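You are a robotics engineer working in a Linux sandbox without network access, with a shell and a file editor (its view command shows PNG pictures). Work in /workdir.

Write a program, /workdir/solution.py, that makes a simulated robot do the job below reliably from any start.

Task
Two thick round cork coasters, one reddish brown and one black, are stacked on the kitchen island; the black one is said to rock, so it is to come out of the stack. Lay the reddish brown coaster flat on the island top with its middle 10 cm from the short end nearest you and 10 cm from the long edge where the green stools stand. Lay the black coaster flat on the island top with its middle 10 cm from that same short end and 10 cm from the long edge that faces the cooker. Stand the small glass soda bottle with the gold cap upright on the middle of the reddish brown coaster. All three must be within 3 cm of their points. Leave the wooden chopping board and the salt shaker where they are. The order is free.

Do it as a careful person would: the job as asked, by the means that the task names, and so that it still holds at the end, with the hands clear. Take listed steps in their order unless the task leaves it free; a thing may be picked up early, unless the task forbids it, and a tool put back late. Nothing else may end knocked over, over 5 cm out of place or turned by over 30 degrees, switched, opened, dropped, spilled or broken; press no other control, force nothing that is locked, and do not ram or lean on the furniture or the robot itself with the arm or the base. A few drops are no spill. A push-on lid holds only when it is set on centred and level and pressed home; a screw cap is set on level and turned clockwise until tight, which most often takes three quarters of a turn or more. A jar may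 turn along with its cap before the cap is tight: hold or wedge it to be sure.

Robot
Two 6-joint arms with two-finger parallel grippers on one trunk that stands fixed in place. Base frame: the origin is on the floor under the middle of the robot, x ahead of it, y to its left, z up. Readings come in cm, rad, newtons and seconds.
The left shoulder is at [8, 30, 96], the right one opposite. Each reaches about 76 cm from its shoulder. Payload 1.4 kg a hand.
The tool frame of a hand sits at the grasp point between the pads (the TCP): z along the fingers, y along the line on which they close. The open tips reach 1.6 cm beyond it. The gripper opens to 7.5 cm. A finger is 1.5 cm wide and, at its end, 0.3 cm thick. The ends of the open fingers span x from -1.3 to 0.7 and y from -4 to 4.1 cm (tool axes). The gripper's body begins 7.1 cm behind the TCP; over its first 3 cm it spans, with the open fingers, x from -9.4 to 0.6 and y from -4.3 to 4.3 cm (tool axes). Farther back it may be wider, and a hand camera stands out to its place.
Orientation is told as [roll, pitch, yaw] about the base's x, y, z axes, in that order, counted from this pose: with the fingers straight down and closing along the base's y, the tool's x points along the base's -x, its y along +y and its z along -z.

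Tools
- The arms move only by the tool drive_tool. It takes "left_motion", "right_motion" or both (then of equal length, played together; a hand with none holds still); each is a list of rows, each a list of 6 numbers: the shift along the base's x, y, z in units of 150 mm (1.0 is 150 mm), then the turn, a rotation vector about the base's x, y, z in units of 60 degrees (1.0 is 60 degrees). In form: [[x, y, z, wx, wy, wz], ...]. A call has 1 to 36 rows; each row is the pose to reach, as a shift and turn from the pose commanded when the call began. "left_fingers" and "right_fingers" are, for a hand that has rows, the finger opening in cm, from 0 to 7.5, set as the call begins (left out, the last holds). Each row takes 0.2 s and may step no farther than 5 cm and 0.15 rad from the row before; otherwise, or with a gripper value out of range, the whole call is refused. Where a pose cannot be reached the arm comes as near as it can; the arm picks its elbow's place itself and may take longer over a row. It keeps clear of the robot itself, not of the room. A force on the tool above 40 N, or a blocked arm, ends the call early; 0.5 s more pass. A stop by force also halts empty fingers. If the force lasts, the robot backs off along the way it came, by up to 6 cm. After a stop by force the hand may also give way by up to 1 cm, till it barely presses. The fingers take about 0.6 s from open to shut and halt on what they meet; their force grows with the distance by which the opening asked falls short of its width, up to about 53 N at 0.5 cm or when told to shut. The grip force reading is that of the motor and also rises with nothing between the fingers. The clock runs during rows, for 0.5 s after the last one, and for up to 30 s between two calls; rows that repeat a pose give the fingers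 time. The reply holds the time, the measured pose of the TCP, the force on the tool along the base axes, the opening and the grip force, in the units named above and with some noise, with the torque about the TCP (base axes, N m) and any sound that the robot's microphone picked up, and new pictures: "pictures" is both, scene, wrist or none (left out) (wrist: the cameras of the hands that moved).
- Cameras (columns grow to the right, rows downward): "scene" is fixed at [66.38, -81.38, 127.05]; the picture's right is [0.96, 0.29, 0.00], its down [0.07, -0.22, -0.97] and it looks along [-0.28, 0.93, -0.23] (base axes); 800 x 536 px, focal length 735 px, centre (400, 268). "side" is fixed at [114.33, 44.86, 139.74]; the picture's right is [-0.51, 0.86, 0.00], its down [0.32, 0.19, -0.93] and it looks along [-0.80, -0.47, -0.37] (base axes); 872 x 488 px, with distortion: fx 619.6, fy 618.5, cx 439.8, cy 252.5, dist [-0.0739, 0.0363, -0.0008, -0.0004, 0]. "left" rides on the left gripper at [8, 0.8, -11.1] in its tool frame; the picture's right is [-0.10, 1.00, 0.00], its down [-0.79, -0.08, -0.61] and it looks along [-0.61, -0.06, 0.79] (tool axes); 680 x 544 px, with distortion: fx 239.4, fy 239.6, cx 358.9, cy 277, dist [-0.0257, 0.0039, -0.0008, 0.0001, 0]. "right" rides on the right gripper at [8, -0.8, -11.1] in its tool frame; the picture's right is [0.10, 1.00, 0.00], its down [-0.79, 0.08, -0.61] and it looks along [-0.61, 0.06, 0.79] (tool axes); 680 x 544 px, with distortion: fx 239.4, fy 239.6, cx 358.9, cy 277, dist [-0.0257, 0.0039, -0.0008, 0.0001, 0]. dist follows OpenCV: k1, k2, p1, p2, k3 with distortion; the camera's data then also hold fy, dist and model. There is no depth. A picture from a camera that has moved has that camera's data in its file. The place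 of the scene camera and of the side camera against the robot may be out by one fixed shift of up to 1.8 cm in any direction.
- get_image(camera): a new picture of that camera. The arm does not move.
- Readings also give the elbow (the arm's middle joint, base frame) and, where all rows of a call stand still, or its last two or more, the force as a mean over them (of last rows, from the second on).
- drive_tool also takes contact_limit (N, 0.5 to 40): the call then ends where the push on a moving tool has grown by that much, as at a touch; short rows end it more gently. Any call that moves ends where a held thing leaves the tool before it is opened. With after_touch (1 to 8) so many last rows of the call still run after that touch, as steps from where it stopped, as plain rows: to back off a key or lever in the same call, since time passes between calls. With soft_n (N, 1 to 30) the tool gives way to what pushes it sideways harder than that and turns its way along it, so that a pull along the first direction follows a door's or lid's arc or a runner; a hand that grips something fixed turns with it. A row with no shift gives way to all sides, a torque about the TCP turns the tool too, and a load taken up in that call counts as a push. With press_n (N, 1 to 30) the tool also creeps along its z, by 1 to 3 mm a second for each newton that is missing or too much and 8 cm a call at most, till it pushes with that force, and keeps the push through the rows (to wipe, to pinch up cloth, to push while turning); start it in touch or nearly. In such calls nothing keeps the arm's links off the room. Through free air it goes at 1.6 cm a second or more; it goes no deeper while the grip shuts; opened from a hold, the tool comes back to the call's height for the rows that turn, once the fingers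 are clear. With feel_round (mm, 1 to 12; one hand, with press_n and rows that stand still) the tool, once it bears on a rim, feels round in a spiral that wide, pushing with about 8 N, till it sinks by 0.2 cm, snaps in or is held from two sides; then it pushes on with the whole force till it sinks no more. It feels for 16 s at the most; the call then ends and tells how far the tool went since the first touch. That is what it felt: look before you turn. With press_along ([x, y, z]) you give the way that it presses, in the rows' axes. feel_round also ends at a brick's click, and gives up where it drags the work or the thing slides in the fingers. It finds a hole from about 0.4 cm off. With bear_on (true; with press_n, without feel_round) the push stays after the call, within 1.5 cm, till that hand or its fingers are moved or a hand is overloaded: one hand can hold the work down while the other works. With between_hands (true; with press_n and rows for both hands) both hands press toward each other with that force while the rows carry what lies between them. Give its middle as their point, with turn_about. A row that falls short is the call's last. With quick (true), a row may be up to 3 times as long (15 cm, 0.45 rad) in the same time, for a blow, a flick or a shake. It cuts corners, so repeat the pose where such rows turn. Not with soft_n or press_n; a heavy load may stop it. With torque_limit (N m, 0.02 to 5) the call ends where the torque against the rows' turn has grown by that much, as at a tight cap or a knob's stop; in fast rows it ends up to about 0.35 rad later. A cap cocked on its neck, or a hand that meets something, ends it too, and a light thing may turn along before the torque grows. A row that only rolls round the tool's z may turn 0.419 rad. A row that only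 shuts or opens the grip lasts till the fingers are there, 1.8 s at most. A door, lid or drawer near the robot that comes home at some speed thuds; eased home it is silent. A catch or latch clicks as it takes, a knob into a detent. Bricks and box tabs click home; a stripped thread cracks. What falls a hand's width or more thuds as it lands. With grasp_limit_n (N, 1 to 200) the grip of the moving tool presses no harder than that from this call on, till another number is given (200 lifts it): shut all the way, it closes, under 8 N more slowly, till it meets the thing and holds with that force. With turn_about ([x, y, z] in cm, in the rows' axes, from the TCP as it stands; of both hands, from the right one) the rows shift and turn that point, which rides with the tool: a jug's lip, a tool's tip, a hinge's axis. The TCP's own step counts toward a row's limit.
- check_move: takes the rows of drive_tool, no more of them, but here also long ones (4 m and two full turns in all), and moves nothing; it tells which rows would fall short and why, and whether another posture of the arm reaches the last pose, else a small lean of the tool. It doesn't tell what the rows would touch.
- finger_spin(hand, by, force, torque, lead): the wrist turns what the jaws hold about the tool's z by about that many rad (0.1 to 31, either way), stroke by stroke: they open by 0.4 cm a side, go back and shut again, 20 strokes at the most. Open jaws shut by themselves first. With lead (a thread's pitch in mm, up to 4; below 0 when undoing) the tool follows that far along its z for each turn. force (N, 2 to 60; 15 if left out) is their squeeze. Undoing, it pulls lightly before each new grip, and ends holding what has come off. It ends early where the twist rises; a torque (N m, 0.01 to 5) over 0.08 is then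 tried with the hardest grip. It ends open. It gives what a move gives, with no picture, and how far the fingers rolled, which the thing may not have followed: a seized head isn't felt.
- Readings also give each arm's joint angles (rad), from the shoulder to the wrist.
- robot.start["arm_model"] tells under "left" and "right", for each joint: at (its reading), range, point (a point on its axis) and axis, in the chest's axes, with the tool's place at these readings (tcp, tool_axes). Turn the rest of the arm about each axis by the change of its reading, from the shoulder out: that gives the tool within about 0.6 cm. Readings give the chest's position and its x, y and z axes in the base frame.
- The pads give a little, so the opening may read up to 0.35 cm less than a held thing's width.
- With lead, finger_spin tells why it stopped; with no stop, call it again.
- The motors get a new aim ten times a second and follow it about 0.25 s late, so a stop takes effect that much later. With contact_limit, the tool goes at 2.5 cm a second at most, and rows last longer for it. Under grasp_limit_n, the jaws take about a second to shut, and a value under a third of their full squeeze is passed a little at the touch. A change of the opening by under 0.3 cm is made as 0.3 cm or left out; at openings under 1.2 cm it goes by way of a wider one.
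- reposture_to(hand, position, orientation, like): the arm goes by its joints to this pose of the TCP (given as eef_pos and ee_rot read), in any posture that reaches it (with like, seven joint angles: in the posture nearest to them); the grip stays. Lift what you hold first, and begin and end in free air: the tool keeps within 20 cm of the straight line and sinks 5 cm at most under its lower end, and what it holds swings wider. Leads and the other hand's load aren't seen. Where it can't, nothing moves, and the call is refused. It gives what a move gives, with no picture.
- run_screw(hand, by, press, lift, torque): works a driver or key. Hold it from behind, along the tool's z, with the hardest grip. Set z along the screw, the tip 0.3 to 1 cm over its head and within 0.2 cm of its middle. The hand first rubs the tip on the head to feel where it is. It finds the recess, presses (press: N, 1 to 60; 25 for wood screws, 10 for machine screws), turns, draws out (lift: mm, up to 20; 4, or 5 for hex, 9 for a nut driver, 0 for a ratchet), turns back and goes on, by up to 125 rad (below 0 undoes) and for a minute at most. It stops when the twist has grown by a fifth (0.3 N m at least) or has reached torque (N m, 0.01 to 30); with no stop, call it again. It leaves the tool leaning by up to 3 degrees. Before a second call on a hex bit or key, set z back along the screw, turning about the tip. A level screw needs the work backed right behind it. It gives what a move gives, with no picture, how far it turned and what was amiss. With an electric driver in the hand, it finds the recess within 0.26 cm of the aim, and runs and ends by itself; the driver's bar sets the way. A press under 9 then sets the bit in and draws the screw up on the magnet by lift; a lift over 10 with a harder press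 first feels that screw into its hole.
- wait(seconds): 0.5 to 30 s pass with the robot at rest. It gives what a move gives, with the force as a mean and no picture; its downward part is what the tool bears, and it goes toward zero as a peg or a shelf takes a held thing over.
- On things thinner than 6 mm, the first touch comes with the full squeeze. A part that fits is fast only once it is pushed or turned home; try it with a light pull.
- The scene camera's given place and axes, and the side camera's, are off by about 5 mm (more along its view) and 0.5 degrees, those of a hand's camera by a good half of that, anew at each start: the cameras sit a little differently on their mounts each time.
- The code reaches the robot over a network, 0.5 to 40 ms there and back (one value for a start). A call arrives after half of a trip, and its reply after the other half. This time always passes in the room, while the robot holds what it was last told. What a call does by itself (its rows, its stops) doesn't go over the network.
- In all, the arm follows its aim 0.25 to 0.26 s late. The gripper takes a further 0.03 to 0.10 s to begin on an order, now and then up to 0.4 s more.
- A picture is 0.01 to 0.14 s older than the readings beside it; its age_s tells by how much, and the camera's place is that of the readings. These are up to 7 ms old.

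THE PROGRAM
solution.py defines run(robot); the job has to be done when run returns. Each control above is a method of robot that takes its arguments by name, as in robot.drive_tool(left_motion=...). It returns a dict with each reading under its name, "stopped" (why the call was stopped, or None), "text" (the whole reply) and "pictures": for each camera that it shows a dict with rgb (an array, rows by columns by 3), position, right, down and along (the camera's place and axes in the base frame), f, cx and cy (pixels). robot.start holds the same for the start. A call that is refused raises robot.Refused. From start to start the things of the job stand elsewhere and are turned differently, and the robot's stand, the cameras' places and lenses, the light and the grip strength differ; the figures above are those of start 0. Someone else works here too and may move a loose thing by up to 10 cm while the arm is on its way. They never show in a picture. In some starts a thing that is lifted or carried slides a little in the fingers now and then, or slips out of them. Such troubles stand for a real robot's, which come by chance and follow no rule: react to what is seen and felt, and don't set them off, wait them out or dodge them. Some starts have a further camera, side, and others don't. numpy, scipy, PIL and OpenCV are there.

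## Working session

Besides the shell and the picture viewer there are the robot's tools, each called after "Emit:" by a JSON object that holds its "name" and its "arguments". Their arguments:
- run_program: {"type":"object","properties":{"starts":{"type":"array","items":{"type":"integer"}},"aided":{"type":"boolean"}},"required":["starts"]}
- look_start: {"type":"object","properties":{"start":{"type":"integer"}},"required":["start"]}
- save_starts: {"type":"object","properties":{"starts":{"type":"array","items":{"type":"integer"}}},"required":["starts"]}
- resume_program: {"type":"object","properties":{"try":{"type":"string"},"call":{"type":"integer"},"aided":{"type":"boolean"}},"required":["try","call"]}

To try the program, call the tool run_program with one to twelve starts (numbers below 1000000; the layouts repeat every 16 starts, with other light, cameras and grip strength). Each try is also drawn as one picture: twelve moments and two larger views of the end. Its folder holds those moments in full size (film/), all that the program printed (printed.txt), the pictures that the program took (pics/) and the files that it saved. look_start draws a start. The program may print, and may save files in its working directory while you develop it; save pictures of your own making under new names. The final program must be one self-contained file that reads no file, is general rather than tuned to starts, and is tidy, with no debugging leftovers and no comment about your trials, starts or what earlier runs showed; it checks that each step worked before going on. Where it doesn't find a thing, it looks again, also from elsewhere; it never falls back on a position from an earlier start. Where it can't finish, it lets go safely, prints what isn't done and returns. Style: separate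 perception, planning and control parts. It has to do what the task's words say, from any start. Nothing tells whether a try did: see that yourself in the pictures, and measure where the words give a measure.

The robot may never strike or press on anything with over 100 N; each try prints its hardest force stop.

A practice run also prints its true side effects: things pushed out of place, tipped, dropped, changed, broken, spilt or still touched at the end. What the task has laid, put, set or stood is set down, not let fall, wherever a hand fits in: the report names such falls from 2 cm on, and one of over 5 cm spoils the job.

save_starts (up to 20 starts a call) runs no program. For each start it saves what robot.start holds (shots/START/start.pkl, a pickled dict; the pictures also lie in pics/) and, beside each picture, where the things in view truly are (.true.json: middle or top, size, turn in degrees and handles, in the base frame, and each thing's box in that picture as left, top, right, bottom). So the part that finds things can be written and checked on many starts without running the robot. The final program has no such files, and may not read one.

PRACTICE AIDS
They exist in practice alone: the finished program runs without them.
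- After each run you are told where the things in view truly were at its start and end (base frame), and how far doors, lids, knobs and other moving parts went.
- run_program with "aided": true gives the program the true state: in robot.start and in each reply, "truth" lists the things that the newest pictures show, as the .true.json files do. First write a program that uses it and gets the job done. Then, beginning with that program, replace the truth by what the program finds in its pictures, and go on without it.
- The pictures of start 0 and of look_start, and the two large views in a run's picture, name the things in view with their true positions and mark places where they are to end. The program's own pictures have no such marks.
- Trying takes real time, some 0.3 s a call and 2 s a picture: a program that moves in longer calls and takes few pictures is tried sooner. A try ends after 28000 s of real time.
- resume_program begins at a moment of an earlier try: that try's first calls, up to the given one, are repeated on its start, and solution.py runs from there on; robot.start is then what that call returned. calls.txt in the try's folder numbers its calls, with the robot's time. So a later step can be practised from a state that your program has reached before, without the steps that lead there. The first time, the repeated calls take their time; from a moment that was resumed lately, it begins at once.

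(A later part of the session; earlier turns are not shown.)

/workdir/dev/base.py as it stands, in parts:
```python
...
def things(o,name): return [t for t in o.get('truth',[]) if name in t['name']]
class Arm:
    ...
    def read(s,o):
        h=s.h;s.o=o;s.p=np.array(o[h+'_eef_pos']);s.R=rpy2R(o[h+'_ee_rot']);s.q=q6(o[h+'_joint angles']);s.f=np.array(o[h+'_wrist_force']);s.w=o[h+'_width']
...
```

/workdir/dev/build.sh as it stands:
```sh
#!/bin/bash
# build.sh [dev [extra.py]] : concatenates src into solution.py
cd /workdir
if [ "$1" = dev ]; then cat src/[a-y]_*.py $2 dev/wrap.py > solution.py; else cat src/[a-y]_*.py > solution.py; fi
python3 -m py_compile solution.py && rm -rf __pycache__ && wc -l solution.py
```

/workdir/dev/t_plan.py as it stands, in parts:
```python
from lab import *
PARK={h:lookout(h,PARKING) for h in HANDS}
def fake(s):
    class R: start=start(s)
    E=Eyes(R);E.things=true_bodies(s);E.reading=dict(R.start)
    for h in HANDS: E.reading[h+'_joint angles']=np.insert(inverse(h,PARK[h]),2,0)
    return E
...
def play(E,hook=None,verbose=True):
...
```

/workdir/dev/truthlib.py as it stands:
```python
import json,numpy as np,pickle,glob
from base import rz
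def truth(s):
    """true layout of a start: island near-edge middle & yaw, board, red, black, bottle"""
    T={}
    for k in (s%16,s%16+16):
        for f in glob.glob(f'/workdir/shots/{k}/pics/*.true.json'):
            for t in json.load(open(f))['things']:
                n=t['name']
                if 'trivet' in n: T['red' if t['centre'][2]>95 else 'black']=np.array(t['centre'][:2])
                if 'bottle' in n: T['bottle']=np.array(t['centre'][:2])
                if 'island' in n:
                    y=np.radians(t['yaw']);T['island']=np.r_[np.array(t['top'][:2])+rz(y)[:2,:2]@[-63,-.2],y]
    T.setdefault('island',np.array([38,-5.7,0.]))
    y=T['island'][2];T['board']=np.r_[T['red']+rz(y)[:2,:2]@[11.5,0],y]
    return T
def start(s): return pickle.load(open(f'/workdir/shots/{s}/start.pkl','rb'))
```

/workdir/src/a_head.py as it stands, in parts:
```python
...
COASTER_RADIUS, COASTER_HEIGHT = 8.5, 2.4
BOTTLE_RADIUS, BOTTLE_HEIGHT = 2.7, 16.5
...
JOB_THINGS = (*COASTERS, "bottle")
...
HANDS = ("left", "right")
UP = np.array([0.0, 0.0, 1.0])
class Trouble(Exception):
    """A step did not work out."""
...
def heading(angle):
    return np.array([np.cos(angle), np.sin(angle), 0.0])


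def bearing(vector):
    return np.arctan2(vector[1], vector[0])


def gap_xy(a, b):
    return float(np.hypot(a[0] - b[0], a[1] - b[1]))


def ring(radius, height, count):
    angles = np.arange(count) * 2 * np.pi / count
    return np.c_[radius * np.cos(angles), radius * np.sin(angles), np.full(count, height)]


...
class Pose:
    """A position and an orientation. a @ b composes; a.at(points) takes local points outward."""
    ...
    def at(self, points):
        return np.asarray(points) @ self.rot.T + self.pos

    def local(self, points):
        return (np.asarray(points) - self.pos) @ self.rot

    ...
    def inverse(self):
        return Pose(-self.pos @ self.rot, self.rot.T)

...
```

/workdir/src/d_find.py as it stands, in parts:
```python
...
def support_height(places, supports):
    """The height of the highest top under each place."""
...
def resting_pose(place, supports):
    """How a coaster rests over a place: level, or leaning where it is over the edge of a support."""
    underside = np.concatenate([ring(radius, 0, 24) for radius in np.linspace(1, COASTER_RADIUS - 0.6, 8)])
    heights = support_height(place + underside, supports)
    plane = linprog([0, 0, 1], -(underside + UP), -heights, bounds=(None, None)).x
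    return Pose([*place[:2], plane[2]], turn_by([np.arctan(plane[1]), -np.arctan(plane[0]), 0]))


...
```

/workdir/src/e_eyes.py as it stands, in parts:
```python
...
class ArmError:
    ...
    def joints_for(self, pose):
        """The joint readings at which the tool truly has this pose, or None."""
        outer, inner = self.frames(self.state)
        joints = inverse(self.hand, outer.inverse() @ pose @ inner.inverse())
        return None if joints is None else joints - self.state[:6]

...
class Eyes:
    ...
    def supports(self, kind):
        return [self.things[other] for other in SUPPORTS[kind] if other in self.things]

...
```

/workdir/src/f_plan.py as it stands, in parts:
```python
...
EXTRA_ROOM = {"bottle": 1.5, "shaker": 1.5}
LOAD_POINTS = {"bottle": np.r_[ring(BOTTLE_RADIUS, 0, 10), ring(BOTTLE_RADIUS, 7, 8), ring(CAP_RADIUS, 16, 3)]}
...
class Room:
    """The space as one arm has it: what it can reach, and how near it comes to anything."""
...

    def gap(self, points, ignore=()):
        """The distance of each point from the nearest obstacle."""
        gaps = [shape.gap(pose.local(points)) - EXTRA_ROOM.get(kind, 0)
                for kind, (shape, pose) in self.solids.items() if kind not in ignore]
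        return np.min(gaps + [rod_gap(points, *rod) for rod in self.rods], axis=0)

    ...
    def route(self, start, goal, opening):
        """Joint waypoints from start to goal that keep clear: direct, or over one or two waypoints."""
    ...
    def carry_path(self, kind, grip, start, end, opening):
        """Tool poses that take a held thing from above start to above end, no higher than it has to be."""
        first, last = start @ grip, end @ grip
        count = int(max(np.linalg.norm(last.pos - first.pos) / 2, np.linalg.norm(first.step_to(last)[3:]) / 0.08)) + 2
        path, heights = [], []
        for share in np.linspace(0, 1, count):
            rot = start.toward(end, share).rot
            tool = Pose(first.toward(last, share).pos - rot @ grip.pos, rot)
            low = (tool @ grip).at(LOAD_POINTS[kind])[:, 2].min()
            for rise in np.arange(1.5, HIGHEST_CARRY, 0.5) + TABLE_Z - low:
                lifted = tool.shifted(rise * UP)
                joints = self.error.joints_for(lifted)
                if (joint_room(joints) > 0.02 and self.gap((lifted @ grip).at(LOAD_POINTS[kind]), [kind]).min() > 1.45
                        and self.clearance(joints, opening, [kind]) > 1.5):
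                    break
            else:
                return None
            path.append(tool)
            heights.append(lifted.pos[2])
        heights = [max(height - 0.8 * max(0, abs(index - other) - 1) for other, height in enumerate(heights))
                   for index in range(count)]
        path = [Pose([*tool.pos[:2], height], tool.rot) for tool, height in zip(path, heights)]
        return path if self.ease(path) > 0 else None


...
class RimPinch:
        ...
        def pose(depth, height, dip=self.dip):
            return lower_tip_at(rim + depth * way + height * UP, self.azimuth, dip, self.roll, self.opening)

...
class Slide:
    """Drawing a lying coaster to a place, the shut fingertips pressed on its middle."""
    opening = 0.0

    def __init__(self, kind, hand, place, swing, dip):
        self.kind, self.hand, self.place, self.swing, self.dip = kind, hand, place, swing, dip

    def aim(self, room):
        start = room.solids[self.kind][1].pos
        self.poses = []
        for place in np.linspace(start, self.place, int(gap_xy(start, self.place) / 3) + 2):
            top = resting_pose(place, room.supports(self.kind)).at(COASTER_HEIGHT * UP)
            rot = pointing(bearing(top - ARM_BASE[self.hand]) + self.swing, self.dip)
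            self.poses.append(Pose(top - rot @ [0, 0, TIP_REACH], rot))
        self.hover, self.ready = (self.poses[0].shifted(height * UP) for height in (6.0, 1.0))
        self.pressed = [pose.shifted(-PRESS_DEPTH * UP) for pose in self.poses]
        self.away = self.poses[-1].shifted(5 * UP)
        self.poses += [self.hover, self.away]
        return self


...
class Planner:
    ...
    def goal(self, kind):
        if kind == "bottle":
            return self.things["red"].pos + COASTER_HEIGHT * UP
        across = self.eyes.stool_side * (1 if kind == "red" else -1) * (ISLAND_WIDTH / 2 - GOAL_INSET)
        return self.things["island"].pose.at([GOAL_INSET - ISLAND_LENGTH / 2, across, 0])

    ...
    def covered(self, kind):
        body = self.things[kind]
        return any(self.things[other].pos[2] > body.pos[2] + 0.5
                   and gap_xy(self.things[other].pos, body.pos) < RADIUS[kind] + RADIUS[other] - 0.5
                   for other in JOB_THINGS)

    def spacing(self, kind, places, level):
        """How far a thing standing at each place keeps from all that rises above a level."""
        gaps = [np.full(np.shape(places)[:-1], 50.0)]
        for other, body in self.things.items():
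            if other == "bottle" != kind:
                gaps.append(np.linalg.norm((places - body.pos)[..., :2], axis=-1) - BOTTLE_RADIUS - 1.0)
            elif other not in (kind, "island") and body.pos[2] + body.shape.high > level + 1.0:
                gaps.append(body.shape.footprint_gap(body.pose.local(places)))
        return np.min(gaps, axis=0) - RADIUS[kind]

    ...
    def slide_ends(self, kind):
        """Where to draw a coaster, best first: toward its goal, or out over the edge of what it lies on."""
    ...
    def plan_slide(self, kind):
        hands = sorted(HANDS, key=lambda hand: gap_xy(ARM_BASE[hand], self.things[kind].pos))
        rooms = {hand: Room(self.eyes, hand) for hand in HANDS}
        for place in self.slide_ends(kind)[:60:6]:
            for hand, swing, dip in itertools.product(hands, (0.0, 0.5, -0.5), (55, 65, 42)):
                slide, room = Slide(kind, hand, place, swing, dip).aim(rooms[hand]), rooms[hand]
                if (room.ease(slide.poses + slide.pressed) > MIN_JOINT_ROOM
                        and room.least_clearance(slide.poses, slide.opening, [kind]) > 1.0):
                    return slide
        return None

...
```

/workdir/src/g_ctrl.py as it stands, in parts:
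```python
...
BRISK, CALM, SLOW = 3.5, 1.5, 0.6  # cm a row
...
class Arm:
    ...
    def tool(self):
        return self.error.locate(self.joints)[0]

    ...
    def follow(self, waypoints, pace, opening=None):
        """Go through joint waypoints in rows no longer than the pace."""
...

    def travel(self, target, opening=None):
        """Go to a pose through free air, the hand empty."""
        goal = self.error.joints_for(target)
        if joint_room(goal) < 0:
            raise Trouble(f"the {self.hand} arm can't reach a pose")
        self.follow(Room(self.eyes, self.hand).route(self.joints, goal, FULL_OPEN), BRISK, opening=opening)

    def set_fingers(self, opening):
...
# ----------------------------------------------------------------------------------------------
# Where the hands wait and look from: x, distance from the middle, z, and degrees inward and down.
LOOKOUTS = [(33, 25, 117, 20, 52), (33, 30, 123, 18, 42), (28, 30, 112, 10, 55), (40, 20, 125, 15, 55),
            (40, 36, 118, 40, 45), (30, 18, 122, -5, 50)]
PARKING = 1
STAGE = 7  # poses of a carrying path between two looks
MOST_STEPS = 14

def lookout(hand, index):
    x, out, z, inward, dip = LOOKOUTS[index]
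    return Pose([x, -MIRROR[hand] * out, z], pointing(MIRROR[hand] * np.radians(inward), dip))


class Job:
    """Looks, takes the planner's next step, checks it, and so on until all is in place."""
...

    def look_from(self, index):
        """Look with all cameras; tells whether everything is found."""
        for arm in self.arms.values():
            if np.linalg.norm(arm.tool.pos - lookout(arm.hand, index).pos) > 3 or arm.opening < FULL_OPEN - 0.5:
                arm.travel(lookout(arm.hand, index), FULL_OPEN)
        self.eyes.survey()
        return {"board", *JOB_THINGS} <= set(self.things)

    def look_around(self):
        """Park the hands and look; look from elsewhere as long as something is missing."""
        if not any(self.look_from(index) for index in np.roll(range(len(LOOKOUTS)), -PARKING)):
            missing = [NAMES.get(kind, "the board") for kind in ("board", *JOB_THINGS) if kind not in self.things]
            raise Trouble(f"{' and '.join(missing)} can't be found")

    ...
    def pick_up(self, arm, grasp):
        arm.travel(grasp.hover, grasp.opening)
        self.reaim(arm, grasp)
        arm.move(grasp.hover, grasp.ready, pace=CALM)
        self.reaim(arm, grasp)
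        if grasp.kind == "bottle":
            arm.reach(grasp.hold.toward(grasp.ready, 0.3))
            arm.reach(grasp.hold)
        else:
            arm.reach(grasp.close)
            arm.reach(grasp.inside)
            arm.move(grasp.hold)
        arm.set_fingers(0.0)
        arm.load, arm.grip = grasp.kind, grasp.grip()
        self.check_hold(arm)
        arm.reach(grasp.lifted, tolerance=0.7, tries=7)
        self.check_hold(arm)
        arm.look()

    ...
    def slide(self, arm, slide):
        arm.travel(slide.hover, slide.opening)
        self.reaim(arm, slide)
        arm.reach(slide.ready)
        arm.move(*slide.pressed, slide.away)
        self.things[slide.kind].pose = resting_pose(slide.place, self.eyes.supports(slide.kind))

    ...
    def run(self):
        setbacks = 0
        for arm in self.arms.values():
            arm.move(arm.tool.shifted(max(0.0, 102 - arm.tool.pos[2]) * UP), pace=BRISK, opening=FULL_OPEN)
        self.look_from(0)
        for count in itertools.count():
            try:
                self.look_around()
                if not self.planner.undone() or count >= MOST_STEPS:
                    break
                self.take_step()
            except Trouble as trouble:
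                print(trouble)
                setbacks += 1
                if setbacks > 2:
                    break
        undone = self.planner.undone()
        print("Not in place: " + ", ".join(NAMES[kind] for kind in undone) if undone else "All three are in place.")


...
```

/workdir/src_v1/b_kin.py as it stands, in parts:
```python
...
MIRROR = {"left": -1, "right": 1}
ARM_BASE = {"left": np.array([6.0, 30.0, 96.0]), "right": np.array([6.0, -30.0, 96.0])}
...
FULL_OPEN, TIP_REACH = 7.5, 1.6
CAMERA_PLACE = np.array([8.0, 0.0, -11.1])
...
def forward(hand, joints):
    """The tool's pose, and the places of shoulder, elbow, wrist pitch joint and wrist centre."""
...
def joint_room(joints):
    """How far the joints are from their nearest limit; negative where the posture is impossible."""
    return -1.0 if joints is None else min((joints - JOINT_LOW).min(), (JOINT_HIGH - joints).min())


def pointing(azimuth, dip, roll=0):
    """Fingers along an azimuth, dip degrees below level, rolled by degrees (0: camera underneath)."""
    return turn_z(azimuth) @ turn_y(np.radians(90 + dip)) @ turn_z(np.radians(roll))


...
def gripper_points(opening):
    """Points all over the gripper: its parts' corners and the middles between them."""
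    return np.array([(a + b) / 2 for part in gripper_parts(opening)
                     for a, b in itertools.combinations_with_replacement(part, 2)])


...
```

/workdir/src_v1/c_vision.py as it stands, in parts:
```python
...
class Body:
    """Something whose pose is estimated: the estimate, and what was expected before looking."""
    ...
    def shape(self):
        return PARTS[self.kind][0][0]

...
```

```bash
cd /workdir; cat > dev/ed.py <<'EOF'
def sub(path, old, new, count=1):
    path='/workdir/'+path;s=open(path).read(); assert old in s, (path, old); open(path,'w').write(s.replace(old,new,count))
EOF
cd dev; python3 - <<'EOF'
from ed import sub
sub('src/f_plan.py','''    def gap(self, points, ignore=()):
        """The distance of each point from the nearest obstacle."""
        gaps = [shape.gap(pose.local(points)) - EXTRA_ROOM.get(kind, 0)
''','''    def gap(self, points, ignore=(), wary=True):
        """The distance of each point from the nearest obstacle; if wary, things that tip easily count as wider."""
        gaps = [shape.gap(pose.local(points)) - wary * EXTRA_ROOM.get(kind, 0)
''')
sub('src/f_plan.py','''                if (joint_room(joints) > 0.02 and self.gap((lifted @ grip).at(LOAD_POINTS[kind]), [kind]).min() > 1.45
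''','''                load = (lifted @ grip).at(LOAD_POINTS[kind])
                if (joint_room(joints) > 0.02 and self.gap(load, [kind], wary=False).min() > 1.45
''')
sub('src/f_plan.py','- BOTTLE_RADIUS - 1.0)','- BOTTLE_RADIUS - 1.5)')
EOF
cat > t_fuzz.py <<'EOF'
from t_plan import *
def drop(E,k,xy):
    sup=[E.things[o] for o in E.things if o not in(k,'island','bottle') and not(k=='black' and o=='red')]
    I=E.things['island'].pose.local(np.r_[xy,90])
    if I[0]<-63+4 or abs(I[1])>31: return False
    if k=='bottle':
        h=support_height(np.r_[xy,90]+ring(3,0,8),sup)
        if np.ptp(h)>.1: return False
        E.things[k].pose=Pose([*xy,h[0]]);return True
    if gap_xy(xy,E.things['bottle'].pos)<11.5: return False
    p=resting_pose(np.r_[xy,90],sup)
    if Body(k,p).tilt>25: return False
    E.things[k].pose=p;return True
n0,n1=int(sys.argv[1]),int(sys.argv[2]);good=0
for seed in range(n0,n1):
    R=np.random.default_rng(seed);E=fake(seed%16);when=R.integers(3);mode=R.choice(['move','slip'])
    def hook(n,E,P):
        if n!=when: return
        for _ in range(50):
            k=JOB_THINGS[when] if mode=='slip' else R.choice(JOB_THINGS)
            b=E.things[k];d=heading(R.uniform(0,7))*R.uniform(4,10)
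            xy=(b.pos+(P.goal(k)-b.pos)*R.uniform(.05,1)+d*.15 if mode=='slip' else b.pos+d)[:2]
            if k=='black' and P.covered('black'):
                r=E.things['red'].pos
                if drop(E,k,xy): drop(E,'red',(r+d)[:2]);return
            elif drop(E,k,xy): return
    t=time.time();ok,out=play(E,hook);good+=ok
    if not ok or len(out)>4 or 'X' in str(out): print(seed,mode,when,ok,*out,'%.0fs'%(time.time()-t),flush=True)
print(good,'of',n1-n0)
EOF
python3 t_plan.py 3; (python3 t_fuzz.py 0 40 > /tmp/f0.txt &  python3 t_fuzz.py 40 80 > /tmp/f1.txt; wait); cat /tmp/f0.txt /tmp/f1.txt | cut -c1-420
```

```text
3 True red:laz-55d5>[53. 19.]hi97 r1,1 black:raz-5d5>[ 53. -31.]hi95 r1,1 bottle:laz-50d10>[53. 19.]hi94 r1,1 4s
8 move 2 False red:laz-45d5>[43. 24.]hi97 r1,1 black:raz-10d17>[ 43. -26.]hi95 r1,1 STUCK red[43. 24. 90.] black[ 43. -26.  90.] bottle[83. 26. 90.] 3s
29 move 2 False red:laz-5d5>[38.  9.]hi97 r1,1 black:raz40d17>[ 73. -27.]hi95 r1,1 black:slider[ 68. -29.  90.]>[ 70. -31.] r1 black:slider[ 70. -31.  90.]>[ 70. -28.] r1 black:slider[ 70. -28.  90.]>[ 70. -26.] r1 black:slider[ 70. -26.  90.]>[ 70. -24.] r1 bottle:laz-25d10>[38.  9.]hi94 r1,1 STUCK red[38.  9. 90.] black[ 70. -24.  90.] bottle[38.  9. 92.] 9s
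30 move 0 False red:laz-45d5>[48. 24.]hi97 r1,1 black:raz-10d17>[ 48. -26.]hi95 r1,1 STUCK red[48. 24. 90.] black[ 48. -26.  90.] bottle[86. 30. 90.] 3s
36 move 1 False red:laz-45d5>[48. 24.]hi97 r1,1 bottle:laz-25d10>[48. 24.]hi94 r1,1 STUCK red[48. 24. 90.] black[71. -3. 93.] bottle[48. 24. 92.] 3s
36 of 40
60 move 0 False red:laz-40d17>[48. 29.]hi97 r1,1 bottle:laz-35d10>[48. 29.]hi94 r1,1 STUCK red[48. 29. 90.] black[72.  6. 93.] bottle[48. 29. 92.] 3s
39 of 40
```

```bash
cd /workdir/dev; python3 - <<'EOF'
from ed import sub
sub('src/f_plan.py','''    """Drawing a lying coaster to a place, the shut fingertips pressed on its middle."""
    opening = 0.0

    def __init__(self, kind, hand, place, swing, dip):
        self.kind, self.hand, self.place, self.swing, self.dip = kind, hand, place, swing, dip

    def aim(self, room):
        start = room.solids[self.kind][1].pos
        self.poses = []
        for place in np.linspace(start, self.place, int(gap_xy(start, self.place) / 3) + 2):
            top = resting_pose(place, room.supports(self.kind)).at(COASTER_HEIGHT * UP)
            rot = pointing(bearing(top - ARM_BASE[self.hand]) + self.swing, self.dip)
            self.poses.append(Pose(top - rot @ [0, 0, TIP_REACH], rot))
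''','''    """Drawing a lying coaster to a place, the shut fingertips pressed on its middle or somewhat short of it."""
    opening = 0.0
    STYLES = [(55, 0, 0), (65, 0, 0), (42, 0, 0), (42, 0, 4), (32, 90, 4), (32, -90, 4), (24, 90, 6), (24, -90, 6)]

    def __init__(self, kind, hand, place, swing, dip, roll, short):
        self.kind, self.hand, self.place = kind, hand, place
        self.swing, self.dip, self.roll, self.short = swing, dip, roll, short

    def aim(self, room):
        start = room.solids[self.kind][1].pos
        contact = COASTER_HEIGHT * UP - self.short * heading(bearing(start - ARM_BASE[self.hand]))
        self.poses = []
        for place in np.linspace(start, self.place, int(gap_xy(start, self.place) / 3) + 2):
            tip = resting_pose(place, room.supports(self.kind)).at(contact)
            rot = pointing(bearing(tip - ARM_BASE[self.hand]) + self.swing, self.dip, self.roll)
            self.poses.append(Pose(tip - rot @ [0, 0, TIP_REACH], rot))
''')
sub('src/f_plan.py','''            for hand, swing, dip in itertools.product(hands, (0.0, 0.5, -0.5), (55, 65, 42)):
                slide, room = Slide(kind, hand, place, swing, dip).aim(rooms[hand]), rooms[hand]
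''','''            for style, hand, swing in itertools.product(Slide.STYLES, hands, (0.0, 0.5, -0.5)):
                slide, room = Slide(kind, hand, place, swing, *style).aim(rooms[hand]), rooms[hand]
''')
sub('src/f_plan.py','self.slide_ends(kind)[:60:6]','self.slide_ends(kind)[:60:10]')
EOF
sed -i 's/for seed in range(n0,n1):/for seed in (range(n0,n1) if len(sys.argv)==3 else map(int,sys.argv[1:])):/' t_fuzz.py
python3 t_fuzz.py 29 36 60 | cut -c1-420;  (python3 t_fuzz.py 80 130 > /tmp/f0.txt &  python3 t_fuzz.py 130 180 > /tmp/f1.txt; wait); cat /tmp/f0.txt /tmp/f1.txt | cut -c1-420
```

```text
3 of 7
50 of 50
50 of 50
```

```bash
cd /workdir; dev/build.sh dev; cat > dev/sm.sh <<'EOF'
#!/bin/bash
# sm.sh NNN : compact summary of all tries of a run
for d in /workdir/runs/$1_*; do echo "== $(basename $d) $(grep -c '^#' $d/log.txt) moves $(tail -1 $d/log.txt) | $(tail -1 $d/printed.txt | cut -c1-100)"; grep -E '^(TROUBLE|FIND.*None$|PLAN.*Slide|Traceback|[A-Za-z]*Error)' $d/log.txt | cut -c1-${2:-170}; done
EOF
chmod +x dev/sm.sh
```

```text
1807 solution.py
```

Emit:
{"name": "run_program", "arguments": {"starts": [32,33,35,40,45,46], "aided": true}}

```text
start 32: the program ran to its end; ended at 187 s after 137 calls; force stops 0; side effects: none; picture: runs/009_start32/film.png
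truly, at the start (base frame, cm): cork trivet middle [46.0, -5.7, 96.4], turned -180.0 degrees; island top top [101.0, -5.5, 90.0], turned 0.0 degrees; cork trivet middle [47.0, -7.4, 94.0], turned -180.0 degrees; amber soda bottle middle [74.5, 13.6, 98.2], turned -2.0 degrees; chopping board middle [57.5, -5.7, 91.4], turned 180.0 degrees; right stool seat middle [65.9, 20.8, 74.7], slid to 13.5 (shut 0.0, open 14.0)
truly, at the end (base frame, cm): cork trivet middle [48.4, 18.9, 91.2], turned -176.0 degrees; island top top [101.0, -5.5, 90.0], turned 0.0 degrees; cork trivet middle [48.1, -30.8, 91.2], turned 153.0 degrees; amber soda bottle middle [49.6, 19.1, 100.7], turned -1.0 degrees
truly, parts that move: right stool seat slides from 0 (shut) to 140 (open) mm: 135 at the start, 135 to 135 on the way, 135 at the end
All three are in place.

start 33: the program ran to its end; ended at 184 s after 137 calls; force stops 0; side effects: none; picture: runs/009_start33/film.png
truly, at the start (base frame, cm): cork trivet middle [57.6, -0.7, 96.4], turned -180.0 degrees; island top top [101.0, -0.5, 90.0], turned 0.0 degrees; cork trivet middle [58.6, -2.4, 94.0], turned -180.0 degrees; amber soda bottle middle [78.1, 28.8, 98.2], turned -12.0 degrees; right stool seat middle [65.9, 25.8, 74.7], slid to 13.5 (shut 0.0, open 14.0)
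truly, at the end (base frame, cm): cork trivet middle [48.6, 24.1, 91.2], turned 179.0 degrees; island top top [101.0, -0.5, 90.0], turned 0.0 degrees; cork trivet middle [48.6, -25.7, 91.2], turned 157.0 degrees; amber soda bottle middle [49.1, 24.0, 100.7], turned -13.0 degrees
truly, parts that move: right stool seat slides from 0 (shut) to 140 (open) mm: 135 at the start, 135 to 135 on the way, 135 at the end
All three are in place.

start 35: the program ran to its end; ended at 181 s after 137 calls; force stops 0; side effects: none; picture: runs/009_start35/film.png
truly, at the start (base frame, cm): cork trivet middle [51.4, -5.7, 96.4], turned -180.0 degrees; island top top [106.0, -5.5, 90.0], turned 0.0 degrees; cork trivet middle [52.4, -7.4, 94.0], turned -180.0 degrees; amber soda bottle middle [66.3, 16.9, 98.2], turned 168.0 degrees; chopping board middle [62.9, -5.7, 91.4], turned 180.0 degrees; right stool seat middle [70.9, 20.8, 74.7], slid to 13.5 (shut 0.0, open 14.0)
truly, at the end (base frame, cm): cork trivet middle [53.4, 19.0, 91.2], turned 179.0 degrees; island top top [106.0, -5.5, 90.0], turned 0.0 degrees; cork trivet middle [53.8, -30.7, 91.2], turned 178.0 degrees; amber soda bottle middle [53.7, 18.5, 100.7], turned 170.0 degrees
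truly, parts that move: right stool seat slides from 0 (shut) to 140 (open) mm: 135 at the start, 135 to 135 on the way, 135 at the end
All three are in place.

start 40: the program ran to its end; ended at 8 s after 9 calls; force stops 0; side effects: none; picture: runs/009_start40/film.png
truly, at the start (base frame, cm): cork trivet middle [58.3, -0.7, 96.4], turned -180.0 degrees; island top top [96.0, -0.5, 90.0], turned 0.0 degrees; cork trivet middle [59.3, -2.4, 94.0], turned 180.0 degrees; amber soda bottle middle [76.9, 27.2, 98.2], turned 172.0 degrees; right stool seat middle [60.9, 25.8, 74.7], slid to 13.5 (shut 0.0, open 14.0)
truly, at the end (base frame, cm): cork trivet middle [58.3, -0.7, 96.4], turned -180.0 degrees; island top top [96.0, -0.5, 90.0], turned 0.0 degrees; cork trivet middle [59.3, -2.4, 94.0], turned 180.0 degrees; amber soda bottle middle [76.9, 27.2, 98.2], turned 172.0 degrees
truly, parts that move: right stool seat slides from 0 (shut) to 140 (open) mm: 135 at the start, 135 to 135 on the way, 135 at the end
the left arm can't reach a pose
the left arm can't reach a pose
the left arm can't reach a pose
Not in place: the reddish brown coaster, the black coaster, the bottle

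start 45: the program ran to its end; ended at 182 s after 135 calls; force stops 0; side effects: none; picture: runs/009_start45/film.png
truly, at the start (base frame, cm): cork trivet middle [62.3, -2.3, 96.4], turned -135.0 degrees; island top top [93.0, 28.6, 90.0], turned 45.0 degrees; cork trivet middle [64.3, -2.8, 94.0], turned -135.0 degrees; amber soda bottle middle [52.2, 31.7, 98.2], turned -47.0 degrees; right stool seat middle [49.5, 22.4, 74.7], slid to 13.5 (shut 0.0, open 14.0); right stool lever middle [40.1, 17.1, 66.0], turned to -0.0 degrees (shut 0.0, open 14.0)
truly, at the end (base frame, cm): cork trivet middle [38.2, 8.5, 91.2], turned -136.0 degrees; island top top [93.0, 28.6, 90.0], turned 45.0 degrees; cork trivet middle [73.5, -26.2, 91.2], turned -140.0 degrees; amber soda bottle middle [38.3, 8.1, 100.7], turned -48.0 degrees
truly, parts that move: right stool seat slides from 0 (shut) to 140 (open) mm: 135 at the start, 135 to 135 on the way, 135 at the end; right stool lever turns from 0 (shut) to 14 (open) degrees: -0 at the start, -0 to -0 on the way, -0 at the end
All three are in place.

start 46: the program ran to its end; ended at 193 s after 142 calls; force stops 0; side effects: none; picture: runs/009_start46/film.png
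truly, at the start (base frame, cm): cork trivet middle [56.8, -0.7, 96.4], turned -180.0 degrees; island top top [101.0, -0.5, 90.0], turned 0.0 degrees; cork trivet middle [57.8, -2.4, 94.0], turned -180.0 degrees; amber soda bottle middle [79.7, 25.7, 98.2], turned -109.0 degrees; right stool seat middle [65.9, 25.8, 74.7], slid to 13.5 (shut 0.0, open 14.0)
truly, at the end (base frame, cm): cork trivet middle [48.5, 24.0, 91.2], turned 179.0 degrees; island top top [101.0, -0.5, 90.0], turned 0.0 degrees; cork trivet middle [48.5, -25.7, 91.2], turned 170.0 degrees; amber soda bottle middle [48.8, 24.1, 100.6], turned -109.0 degrees
truly, parts that move: right stool seat slides from 0 (shut) to 140 (open) mm: 135 at the start, 135 to 135 on the way, 135 at the end
All three are in place.
```

```bash
cd /workdir; dev/sm.sh 009; cut -c1-250 runs/009_start40/log.txt; grep -h FIND runs/009_*/log.txt | head -20
```

```text
== 009_start32 67 moves real 467 | All three are in place.
== 009_start33 67 moves real 457 | All three are in place.
== 009_start35 70 moves real 435 | All three are in place.
== 009_start40 4 moves real 23 | Not in place: the reddish brown coaster, the black coaster, the bottle
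TROUBLE the left arm can't reach a pose
TROUBLE the left arm can't reach a pose
TROUBLE the left arm can't reach a pose
== 009_start45 65 moves real 440 | All three are in place.
== 009_start46 69 moves real 473 | All three are in place.
#1 1 l move n2 p[ 30.4  30.  103.3] dip89 e[-0.  0. -0.]0.2 f[-0.  0.  0.] w7.5 
#2 2 r move n2 p[ 23.7 -46.2 103.4] dip90 e[ 0. -0.  0.]0.2 f[-1. -1.  1.] w7.5 
#3 4 l travel<look_from n7 p[ 32.9  25.2 116.7] dip53 e[-0.   0.1 -0.3]1.3 f[-0. -0. -3.] w7.5 
#4 6 r travel<look_from n10 p[ 33.  -25.1 116.8] dip53 e[ 0.  -0.1 -0.2]0.7 f[-2. -2. -2.] w7.5 
L0 left:0.85(1.0,4.2) right:0.91(0.1,3.9) scene:0.87 side:0.86 | red[59.  -0.7 95.2]t0m0.96 black[59.9 -2.4 92.8]t0m0.77 bottle[77.8 27.4 90. ]t0m0.71 | TRUE ambe[76.9, 27.2, 98.2]t0 cork[58.3, -0.7, 96.4]t0 cork[59.3, -2.4, 94.0]t0
TROUBLE the left arm can't reach a pose
TROUBLE the left arm can't reach a pose
TROUBLE the left arm can't reach a pose
real 23
FIND black [58.3 -2.5 92.8] -> [58.3 -2.5 92.8]
```

```bash
cd /workdir/dev; python3 - <<'EOF'
from lab import *
for i in range(6):
    for h in HANDS:
        q=inverse(h,lookout(h,i));print(i,h,q,'room %.2f'%joint_room(q))
EOF
for s in 32 45 46; do grep -E 'set_down|deliver|^L' ../runs/009_start$s/log.txt | tail -16 | cut -c1-230 | sed 's/cork\[[^]]*\]t0//g; s/red\[.*bottle/bottle/'; echo; done
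```

```text
0 left [ 0.13 -0.17  1.26  1.4   1.44 -0.17] room 0.13
0 right [ 0.13 -0.17  1.26  1.4   1.44 -0.17] room 0.13
1 left [-0.16 -0.14  1.    1.5   1.22 -0.33] room 0.04
1 right [-0.16 -0.14  1.    1.5   1.22 -0.33] room 0.04
2 left [-0.06 -0.42  1.64  1.33  1.44 -0.2 ] room 0.21
2 right [-0.06 -0.42  1.64  1.33  1.44 -0.2 ] room 0.21
3 left None room -1.00
3 right None room -1.00
4 left [-0.4   0.28  0.73  1.71  0.89 -0.94] room -0.17
4 right [-0.4   0.28  0.73  1.71  0.89 -0.94] room -0.17
5 left [0.65 0.07 0.72 1.8  2.02 0.61] room -0.26
5 right [0.65 0.07 0.72 1.8  2.02 0.61] room -0.26
L13 left:0.79(0.2,0.1) right:0.89(0.3,0.7) scene:0.77 side:0.55 | bottle[75.1 13.6 90. ]t0m0.68 | TRUE ambe[74.5, 13.6, 98.2]t0  cork[48.4, 18.9, 
L14 left:0.67(0.4,0.6) scene:0.80 | bottle[75.3 13.7 90. ]t0m0.70 | TRUE ambe[74.5, 13.6, 98.2]t0  
L15 left:0.60(0.2,0.2) scene:0.82 | bottle[75.4 13.7 90. ]t0m0.67 | TRUE ambe[74.5, 13.6, 98.2]t0  
L16 left:0.68(0.3,0.3) scene:0.84 | bottle[74.2 14.  91.4]t2m0.78 | TRUE ambe[73.5, 13.9, 99.5]t1  
#117 164 l move<deliver n11 p[ 63.3  16.5 107.8] dip11 e[0.2 0.1 0. ]0.6 f[ 7. -1. -1.] w2.89 
L17 left:0.71(0.2,0.1) scene:0.82 | bottle[62.8 16.5 94.3]t2m0.73 | TRUE ambe[62.3, 16.3, 102.4]t1  
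#121 169 l move<deliver n12 p[ 49.7  19.2 108.8] dip8 e[-0.1 -0.1  1.1]1.0 f[ 3. -1. -2.] w2.89 
L18 left:0.64(0.2,0.4) scene:0.82 | bottle[50.  19.1 95.4]t1m0.69 | TRUE ambe[49.0, 18.9, 103.4]t3  
#125 172 l move<reach<set_down n6 p[ 49.2  19.3 107.3] dip8 e[-0.3  0.1  0.4]0.5 f[ 2. -0. -2.] w2.89 
#126 174 l move<reach<set_down n3 p[ 49.4  19.3 106.9] dip9 e[-0.2  0.   0. ]0.2 f[-5.  1. -4.] w2.89 
#127 175 l move<set_down<deliver n4 p[ 49.8  19.4 106.1] dip8 e[0.2 0.2 0.6]0.9 f[-5. -1. -3.] w2.89 
#128 177 l relax<set_down<deliver n8 p[ 49.7  19.4 106.1] dip8 e[ 0.5 -0.3  2. ]4.7 f[-0. -1.  1.] w2.89 
#129 179 l set_fingers<set_down<deliver n4 p[ 49.7  19.4 106.1] dip8 e[ 0.  0. -0.]0.0 f[0. 0. 0.] w7.49 
#130 182 l move<set_down<deliver n12 p[ 46.1  22.4 106. ] dip9 e[ 0.3 -0.1  0.2]0.4 f[ 3. -0.  0.] w7.49 
#131 184 l move<set_down<deliver n6 p[ 44.1  23.9 111.2] dip10 e[-0.1  0.1 -0.8]1.0 f[ 0. -1. -3.] w7.49 
L19 left:0.80(0.2,0.7) right:0.89(0.1,0.1) scene:0.73 side:0.58 | bottle[50.  19.1 92.4]t0m0.69 | TRUE ambe[49.6, 19.1, 100.7]t0  cork[48.4, 18.9,

#88 126 r move<set_down<deliver n6 p[ 63.8 -34.6  98.5] dip33 e[-0.3 -0.3 -0.9]1.7 f[-2.  2. -2.] w4.65 
L13 left:0.62(0.1,0.2) right:0.92(0.4,1.0) scene:0.78 side:0.92 | bottle[51.7 31.6 90. ]t0m0.76 | TRUE ambe[52.2, 31.7, 98.2]t0  cork[73.5, -26.2, 9
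L14 left:0.41(0.4,0.2) scene:0.80 | bottle[51.7 31.6 90. ]t0m0.67 | TRUE ambe[52.2, 31.7, 98.2]t0  
L15 left:0.37(0.1,0.3) scene:0.80 | bottle[51.8 31.5 90. ]t0m0.62 | TRUE ambe[52.2, 31.7, 98.2]t0  
L16 left:0.37(0.2,0.3) scene:0.83 | bottle[50.2 31.8 91.6]t4m0.67 | TRUE ambe[51.2, 31.9, 99.3]t1  
#116 160 l move<deliver n11 p[ 45.   22.  107.2] dip10 e[0.2 0.  0.6]2.3 f[ 3.  1. -3.] w2.9 
L17 left:0.41(0.3,0.1) scene:0.84 | bottle[45.2 22.2 93.9]t2m0.69 | TRUE ambe[45.7, 22.1, 101.6]t2  
#120 165 l move<deliver n14 p[ 36.9   8.7 107.6] dip8 e[-0.   0.2 -0. ]4.1 f[ 0.  0. -1.] w2.9 
L18 left:0.53(0.1,0.3) scene:0.83 | bottle[37.5  9.4 93.9]t4m0.76 | TRUE ambe[37.8, 9.1, 101.7]t5  
#124 169 l move<reach<set_down n5 p[ 36.9   8.5 107.3] dip9 e[-0.1 -0.   0.2]0.5 f[-2. -1. -1.] w2.9 
#125 170 l move<set_down<deliver n5 p[ 37.1   8.5 106.6] dip7 e[0.1 0.  0.8]1.3 f[-1. -0.  0.] w2.9 
#126 172 l relax<set_down<deliver n8 p[ 37.1   8.4 106.5] dip8 e[ 0.3 -0.4  1.8]4.6 f[ 0. -0. -1.] w2.9 
#127 174 l set_fingers<set_down<deliver n4 p[ 37.2   8.5 106.5] dip8 e[ 0.  0. -0.]0.0 f[-0. -1. -1.] w7.47 
#128 177 l move<set_down<deliver n12 p[ 32.7  10.5 106.6] dip8 e[ 0.2 -0.1  0.6]1.0 f[3. 0. 0.] w7.47 
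#129 179 l move<set_down<deliver n6 p[ 30.5  11.7 111.4] dip10 e[-0.2  0.2 -0.7]1.0 f[-0.  0. -4.] w7.47 
L19 left:0.58(0.2,0.7) right:0.90(0.3,0.1) scene:0.79 side:0.93 | bottle[37.5  8.  92.4]t0m0.66 | TRUE ambe[38.3, 8.1, 100.7]t0  cork[73.5, -26.2, 9

L15 left:0.63(0.2,0.1) scene:0.84 | bottle[80.4 25.8 90. ]t0m0.64 black[ 48.9 -25.8  90. ]t0m0.70 | TRUE ambe[79.7, 25.7, 98.2]t0  
L16 left:0.75(0.5,0.6) scene:0.84 | bottle[79.8 25.4 91.8]t2m0.69 black[ 48.9 -25.7  90. ]t0m0.69 | TRUE ambe[79.0, 25.5, 100.0]t1  
#118 167 l move<deliver n10 p[ 68.1  25.2 105.7] dip5 e[-0.1  0.2  0. ]0.6 f[ 7.  1. -3.] w2.91 
L17 left:0.73(0.3,0.4) scene:0.85 | bottle[67.8 25.2 92.2]t1m0.65 black[ 48.9 -25.7  90. ]t0m0.70 | TRUE ambe[67.4, 25.4, 100.4]t1  
#122 171 l move<deliver n10 p[ 56.7  24.7 108.5] dip4 e[-0.  -0.   0.9]0.4 f[ 5.  0. -2.] w2.91 
L18 left:0.78(0.1,0.3) scene:0.85 | bottle[56.8 24.5 95.1]t0m0.71 black[ 48.9 -25.7  90. ]t0m0.70 | TRUE ambe[56.2, 24.5, 103.3]t1  
#126 175 l move<deliver n8 p[ 48.9  24.2 108.5] dip3 e[-0.1  0.1  1. ]1.6 f[ 4.  1. -2.] w2.91 
L19 left:0.78(0.1,0.2) scene:0.85 | bottle[49.5 24.  95.1]t2m0.73 black[ 48.9 -25.8  90. ]t0m0.70 | TRUE ambe[48.6, 23.9, 103.4]t3  
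#130 178 l move<reach<set_down n5 p[ 48.7  24.1 107.4] dip4 e[-0.3 -0.   0.5]0.5 f[-0.  0. -1.] w2.91 
#131 180 l move<reach<set_down n3 p[ 49.1  24.1 106.6] dip5 e[ 0.  -0.  -0.3]0.6 f[-0.  2. -1.] w2.91 
#132 181 l move<set_down<deliver n4 p[ 49.   24.1 105.9] dip4 e[0.  0.  0.3]0.4 f[ 0.  0. -0.] w2.91 
#133 183 l relax<set_down<deliver n8 p[ 49.1  24.3 105.9] dip4 e[ 0.4 -0.   2.6]5.8 f[-1. -0. -2.] w2.91 
#134 185 l set_fingers<set_down<deliver n4 p[ 49.   24.1 105.9] dip4 e[-0.  -0.1 -0.1]0.3 f[-1. -1. -0.] w7.47 
#135 188 l move<set_down<deliver n12 p[ 44.6  25.7 106.3] dip4 e[ 0.3 -0.1  0.3]0.6 f[ 2. -1.  1.] w7.47 
#136 190 l move<set_down<deliver n6 p[ 42.4  26.4 111.1] dip6 e[-0.1 -0.1 -0.8]1.5 f[ 0. -2. -2.] w7.47 
L20 left:0.78(0.4,0.9) right:0.87(0.1,0.1) scene:0.83 side:0.75 | bottle[49.3 24.1 92.4]t0m0.71 black[ 48.8 -25.7  90. ]t0m0.60 | TRUE ambe[48.8, 24.1, 100.6]t0  cork[48.5, 24.0,
```

```bash
cd /workdir/dev; python3 - <<'EOF'
from lab import *
for L in [(33,25,117,20,52),(33,30,122,18,40),(28,30,112,10,55),(44,22,120,15,38),(30,42,120,35,40),(28,16,119,-12,45),(48,32,120,10,35)]:
    x,out,z,inw,dip=L;h='left';P=Pose([x,out,z],pointing(-np.radians(inw),dip));q=inverse(h,P)
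    if q is None: print(L,None);continue
    t,ch=forward(h,q);print(L,q,'room %.2f'%joint_room(q),'low',t.at(gripper_points(7.5))[:,2].min().round(1),'cam',t.at(CAMERA_PLACE))
EOF
```

```text
(33, 25, 117, 20, 52) [ 0.13 -0.17  1.26  1.4   1.44 -0.17] room 0.13 low 115.4 cam [ 20.65  29.49 120.82]
(33, 30, 122, 18, 40) [-0.17 -0.22  1.15  1.4   1.2  -0.33] room 0.14 low 120.5 cam [ 20.02  34.22 123.01]
(28, 30, 112, 10, 55) [-0.06 -0.42  1.64  1.33  1.44 -0.2 ] room 0.21 low 110.3 cam [ 15.28  32.24 116.5 ]
(44, 22, 120, 15, 38) [ 0.19  0.04  1.09  1.11  1.51 -0.05] room 0.43 low 118.6 cam [ 30.79  25.54 120.53]
(30, 42, 120, 35, 40) [-0.84  0.17  0.76  2.06  0.71 -1.38] room -0.53 low 118.5 cam [ 18.82  49.83 121.01]
(28, 16, 119, -12, 45) [ 0.86 -0.07  1.07  1.69  2.24  0.91] room -0.16 low 117.4 cam [ 14.79  13.19 121.19]
(48, 32, 120, 10, 35) [-0.13  0.13  1.03  1.05  1.33 -0.18] room 0.49 low 118.6 cam [ 34.53  34.38 119.81]
```

```bash
cd /workdir/dev; python3 - <<'EOF'
from ed import sub
sub('src/g_ctrl.py','''    def travel(self, target, opening=None):
        """Go to a pose through free air, the hand empty."""
        goal = self.error.joints_for(target)
        if joint_room(goal) < 0:
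            raise Trouble(f"the {self.hand} arm can't reach a pose")
        self.follow(Room(self.eyes, self.hand).route(self.joints, goal, FULL_OPEN), BRISK, opening=opening)
''','''    def travel(self, joints, opening):
        """Go to a posture through free air, the hand empty."""
        self.follow(Room(self.eyes, self.hand).route(self.joints, joints, FULL_OPEN), BRISK, opening)
''')
sub('src/g_ctrl.py','''# Where the hands wait and look from: x, distance from the middle, z, and degrees inward and down.
LOOKOUTS = [(33, 25, 117, 20, 52), (33, 30, 123, 18, 42), (28, 30, 112, 10, 55), (40, 20, 125, 15, 55),
            (40, 36, 118, 40, 45), (30, 18, 122, -5, 50)]
PARKING = 1
''','''# Joint angles of either arm in which its camera overlooks the island. In the first the arms are parked.
LOOKOUTS = np.array([[-0.17, -0.22, 1.15, 1.40, 1.20, -0.33], [-0.06, -0.42, 1.64, 1.33, 1.44, -0.20],
                     [0.19, 0.04, 1.09, 1.11, 1.51, -0.05], [-0.13, 0.13, 1.03, 1.05, 1.33, -0.18],
                     [0.45, -0.25, 1.20, 1.35, 1.95, 0.50], [0.13, -0.17, 1.26, 1.40, 1.44, -0.17]])
''')
sub('src/g_ctrl.py','''def lookout(hand, index):
    x, out, z, inward, dip = LOOKOUTS[index]
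    return Pose([x, -MIRROR[hand] * out, z], pointing(MIRROR[hand] * np.radians(inward), dip))


''','')
sub('src/g_ctrl.py','def look_from(self, index):','def look_from(self, lookout):')
sub('src/g_ctrl.py','''            if np.linalg.norm(arm.tool.pos - lookout(arm.hand, index).pos) > 3 or arm.opening < FULL_OPEN - 0.5:
                arm.travel(lookout(arm.hand, index), FULL_OPEN)
''','''            if np.abs(arm.joints - lookout).max() > 0.1 or arm.opening < FULL_OPEN - 0.5:
                arm.travel(lookout, FULL_OPEN)
''')
sub('src/g_ctrl.py','self.look_from(index) for index in np.roll(range(len(LOOKOUTS)), -PARKING)','self.look_from(lookout) for lookout in LOOKOUTS')
sub('src/g_ctrl.py','self.look_from(0)','self.look_from(LOOKOUTS[-1])')
sub('src/g_ctrl.py','arm.travel(grasp.hover, grasp.opening)','arm.travel(arm.error.joints_for(grasp.hover), grasp.opening)')
sub('src/g_ctrl.py','arm.travel(slide.hover, slide.opening)','arm.travel(arm.error.joints_for(slide.hover), slide.opening)')
sub('dev/t_plan.py','PARK={h:lookout(h,PARKING) for h in HANDS}','PARK={h:forward(h,LOOKOUTS[0])[0] for h in HANDS}')
EOF
python3 - <<'EOF'
from lab import *
for q in LOOKOUTS:
    t,ch=forward('left',q);print(t.pos,'az %.0f dip %.0f'%(np.degrees(bearing(t.rot[:,2])),-np.degrees(np.arcsin(t.rot[2,2]))),'room %.2f'%joint_room(q),'low',t.at(gripper_points(7.5))[:,2].min().round(1),'cam',t.at(CAMERA_PLACE))
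EOF
cd ..; dev/build.sh dev
```

```text
[ 32.83  29.84 122.08] az -18 dip 40 room 0.14 low 120.6 cam [ 19.88  34.15 123.06]
[ 28.02  30.02 111.83] az -10 dip 55 room 0.21 low 110.1 cam [ 15.34  32.29 116.42]
[ 43.91  21.9  119.91] az -15 dip 38 room 0.43 low 118.5 cam [ 30.73  25.53 120.5 ]
[ 48.02  32.27 119.82] az -10 dip 35 room 0.49 low 118.4 cam [ 34.53  34.57 119.73]
[ 32.1   22.05 122.08] az 2 dip 38 room 0.19 low 120.1 cam [ 18.58  20.06 122.77]
[ 33.16  25.01 116.96] az -20 dip 52 room 0.14 low 115.3 cam [ 20.79  29.44 120.79]
1799 solution.py
```

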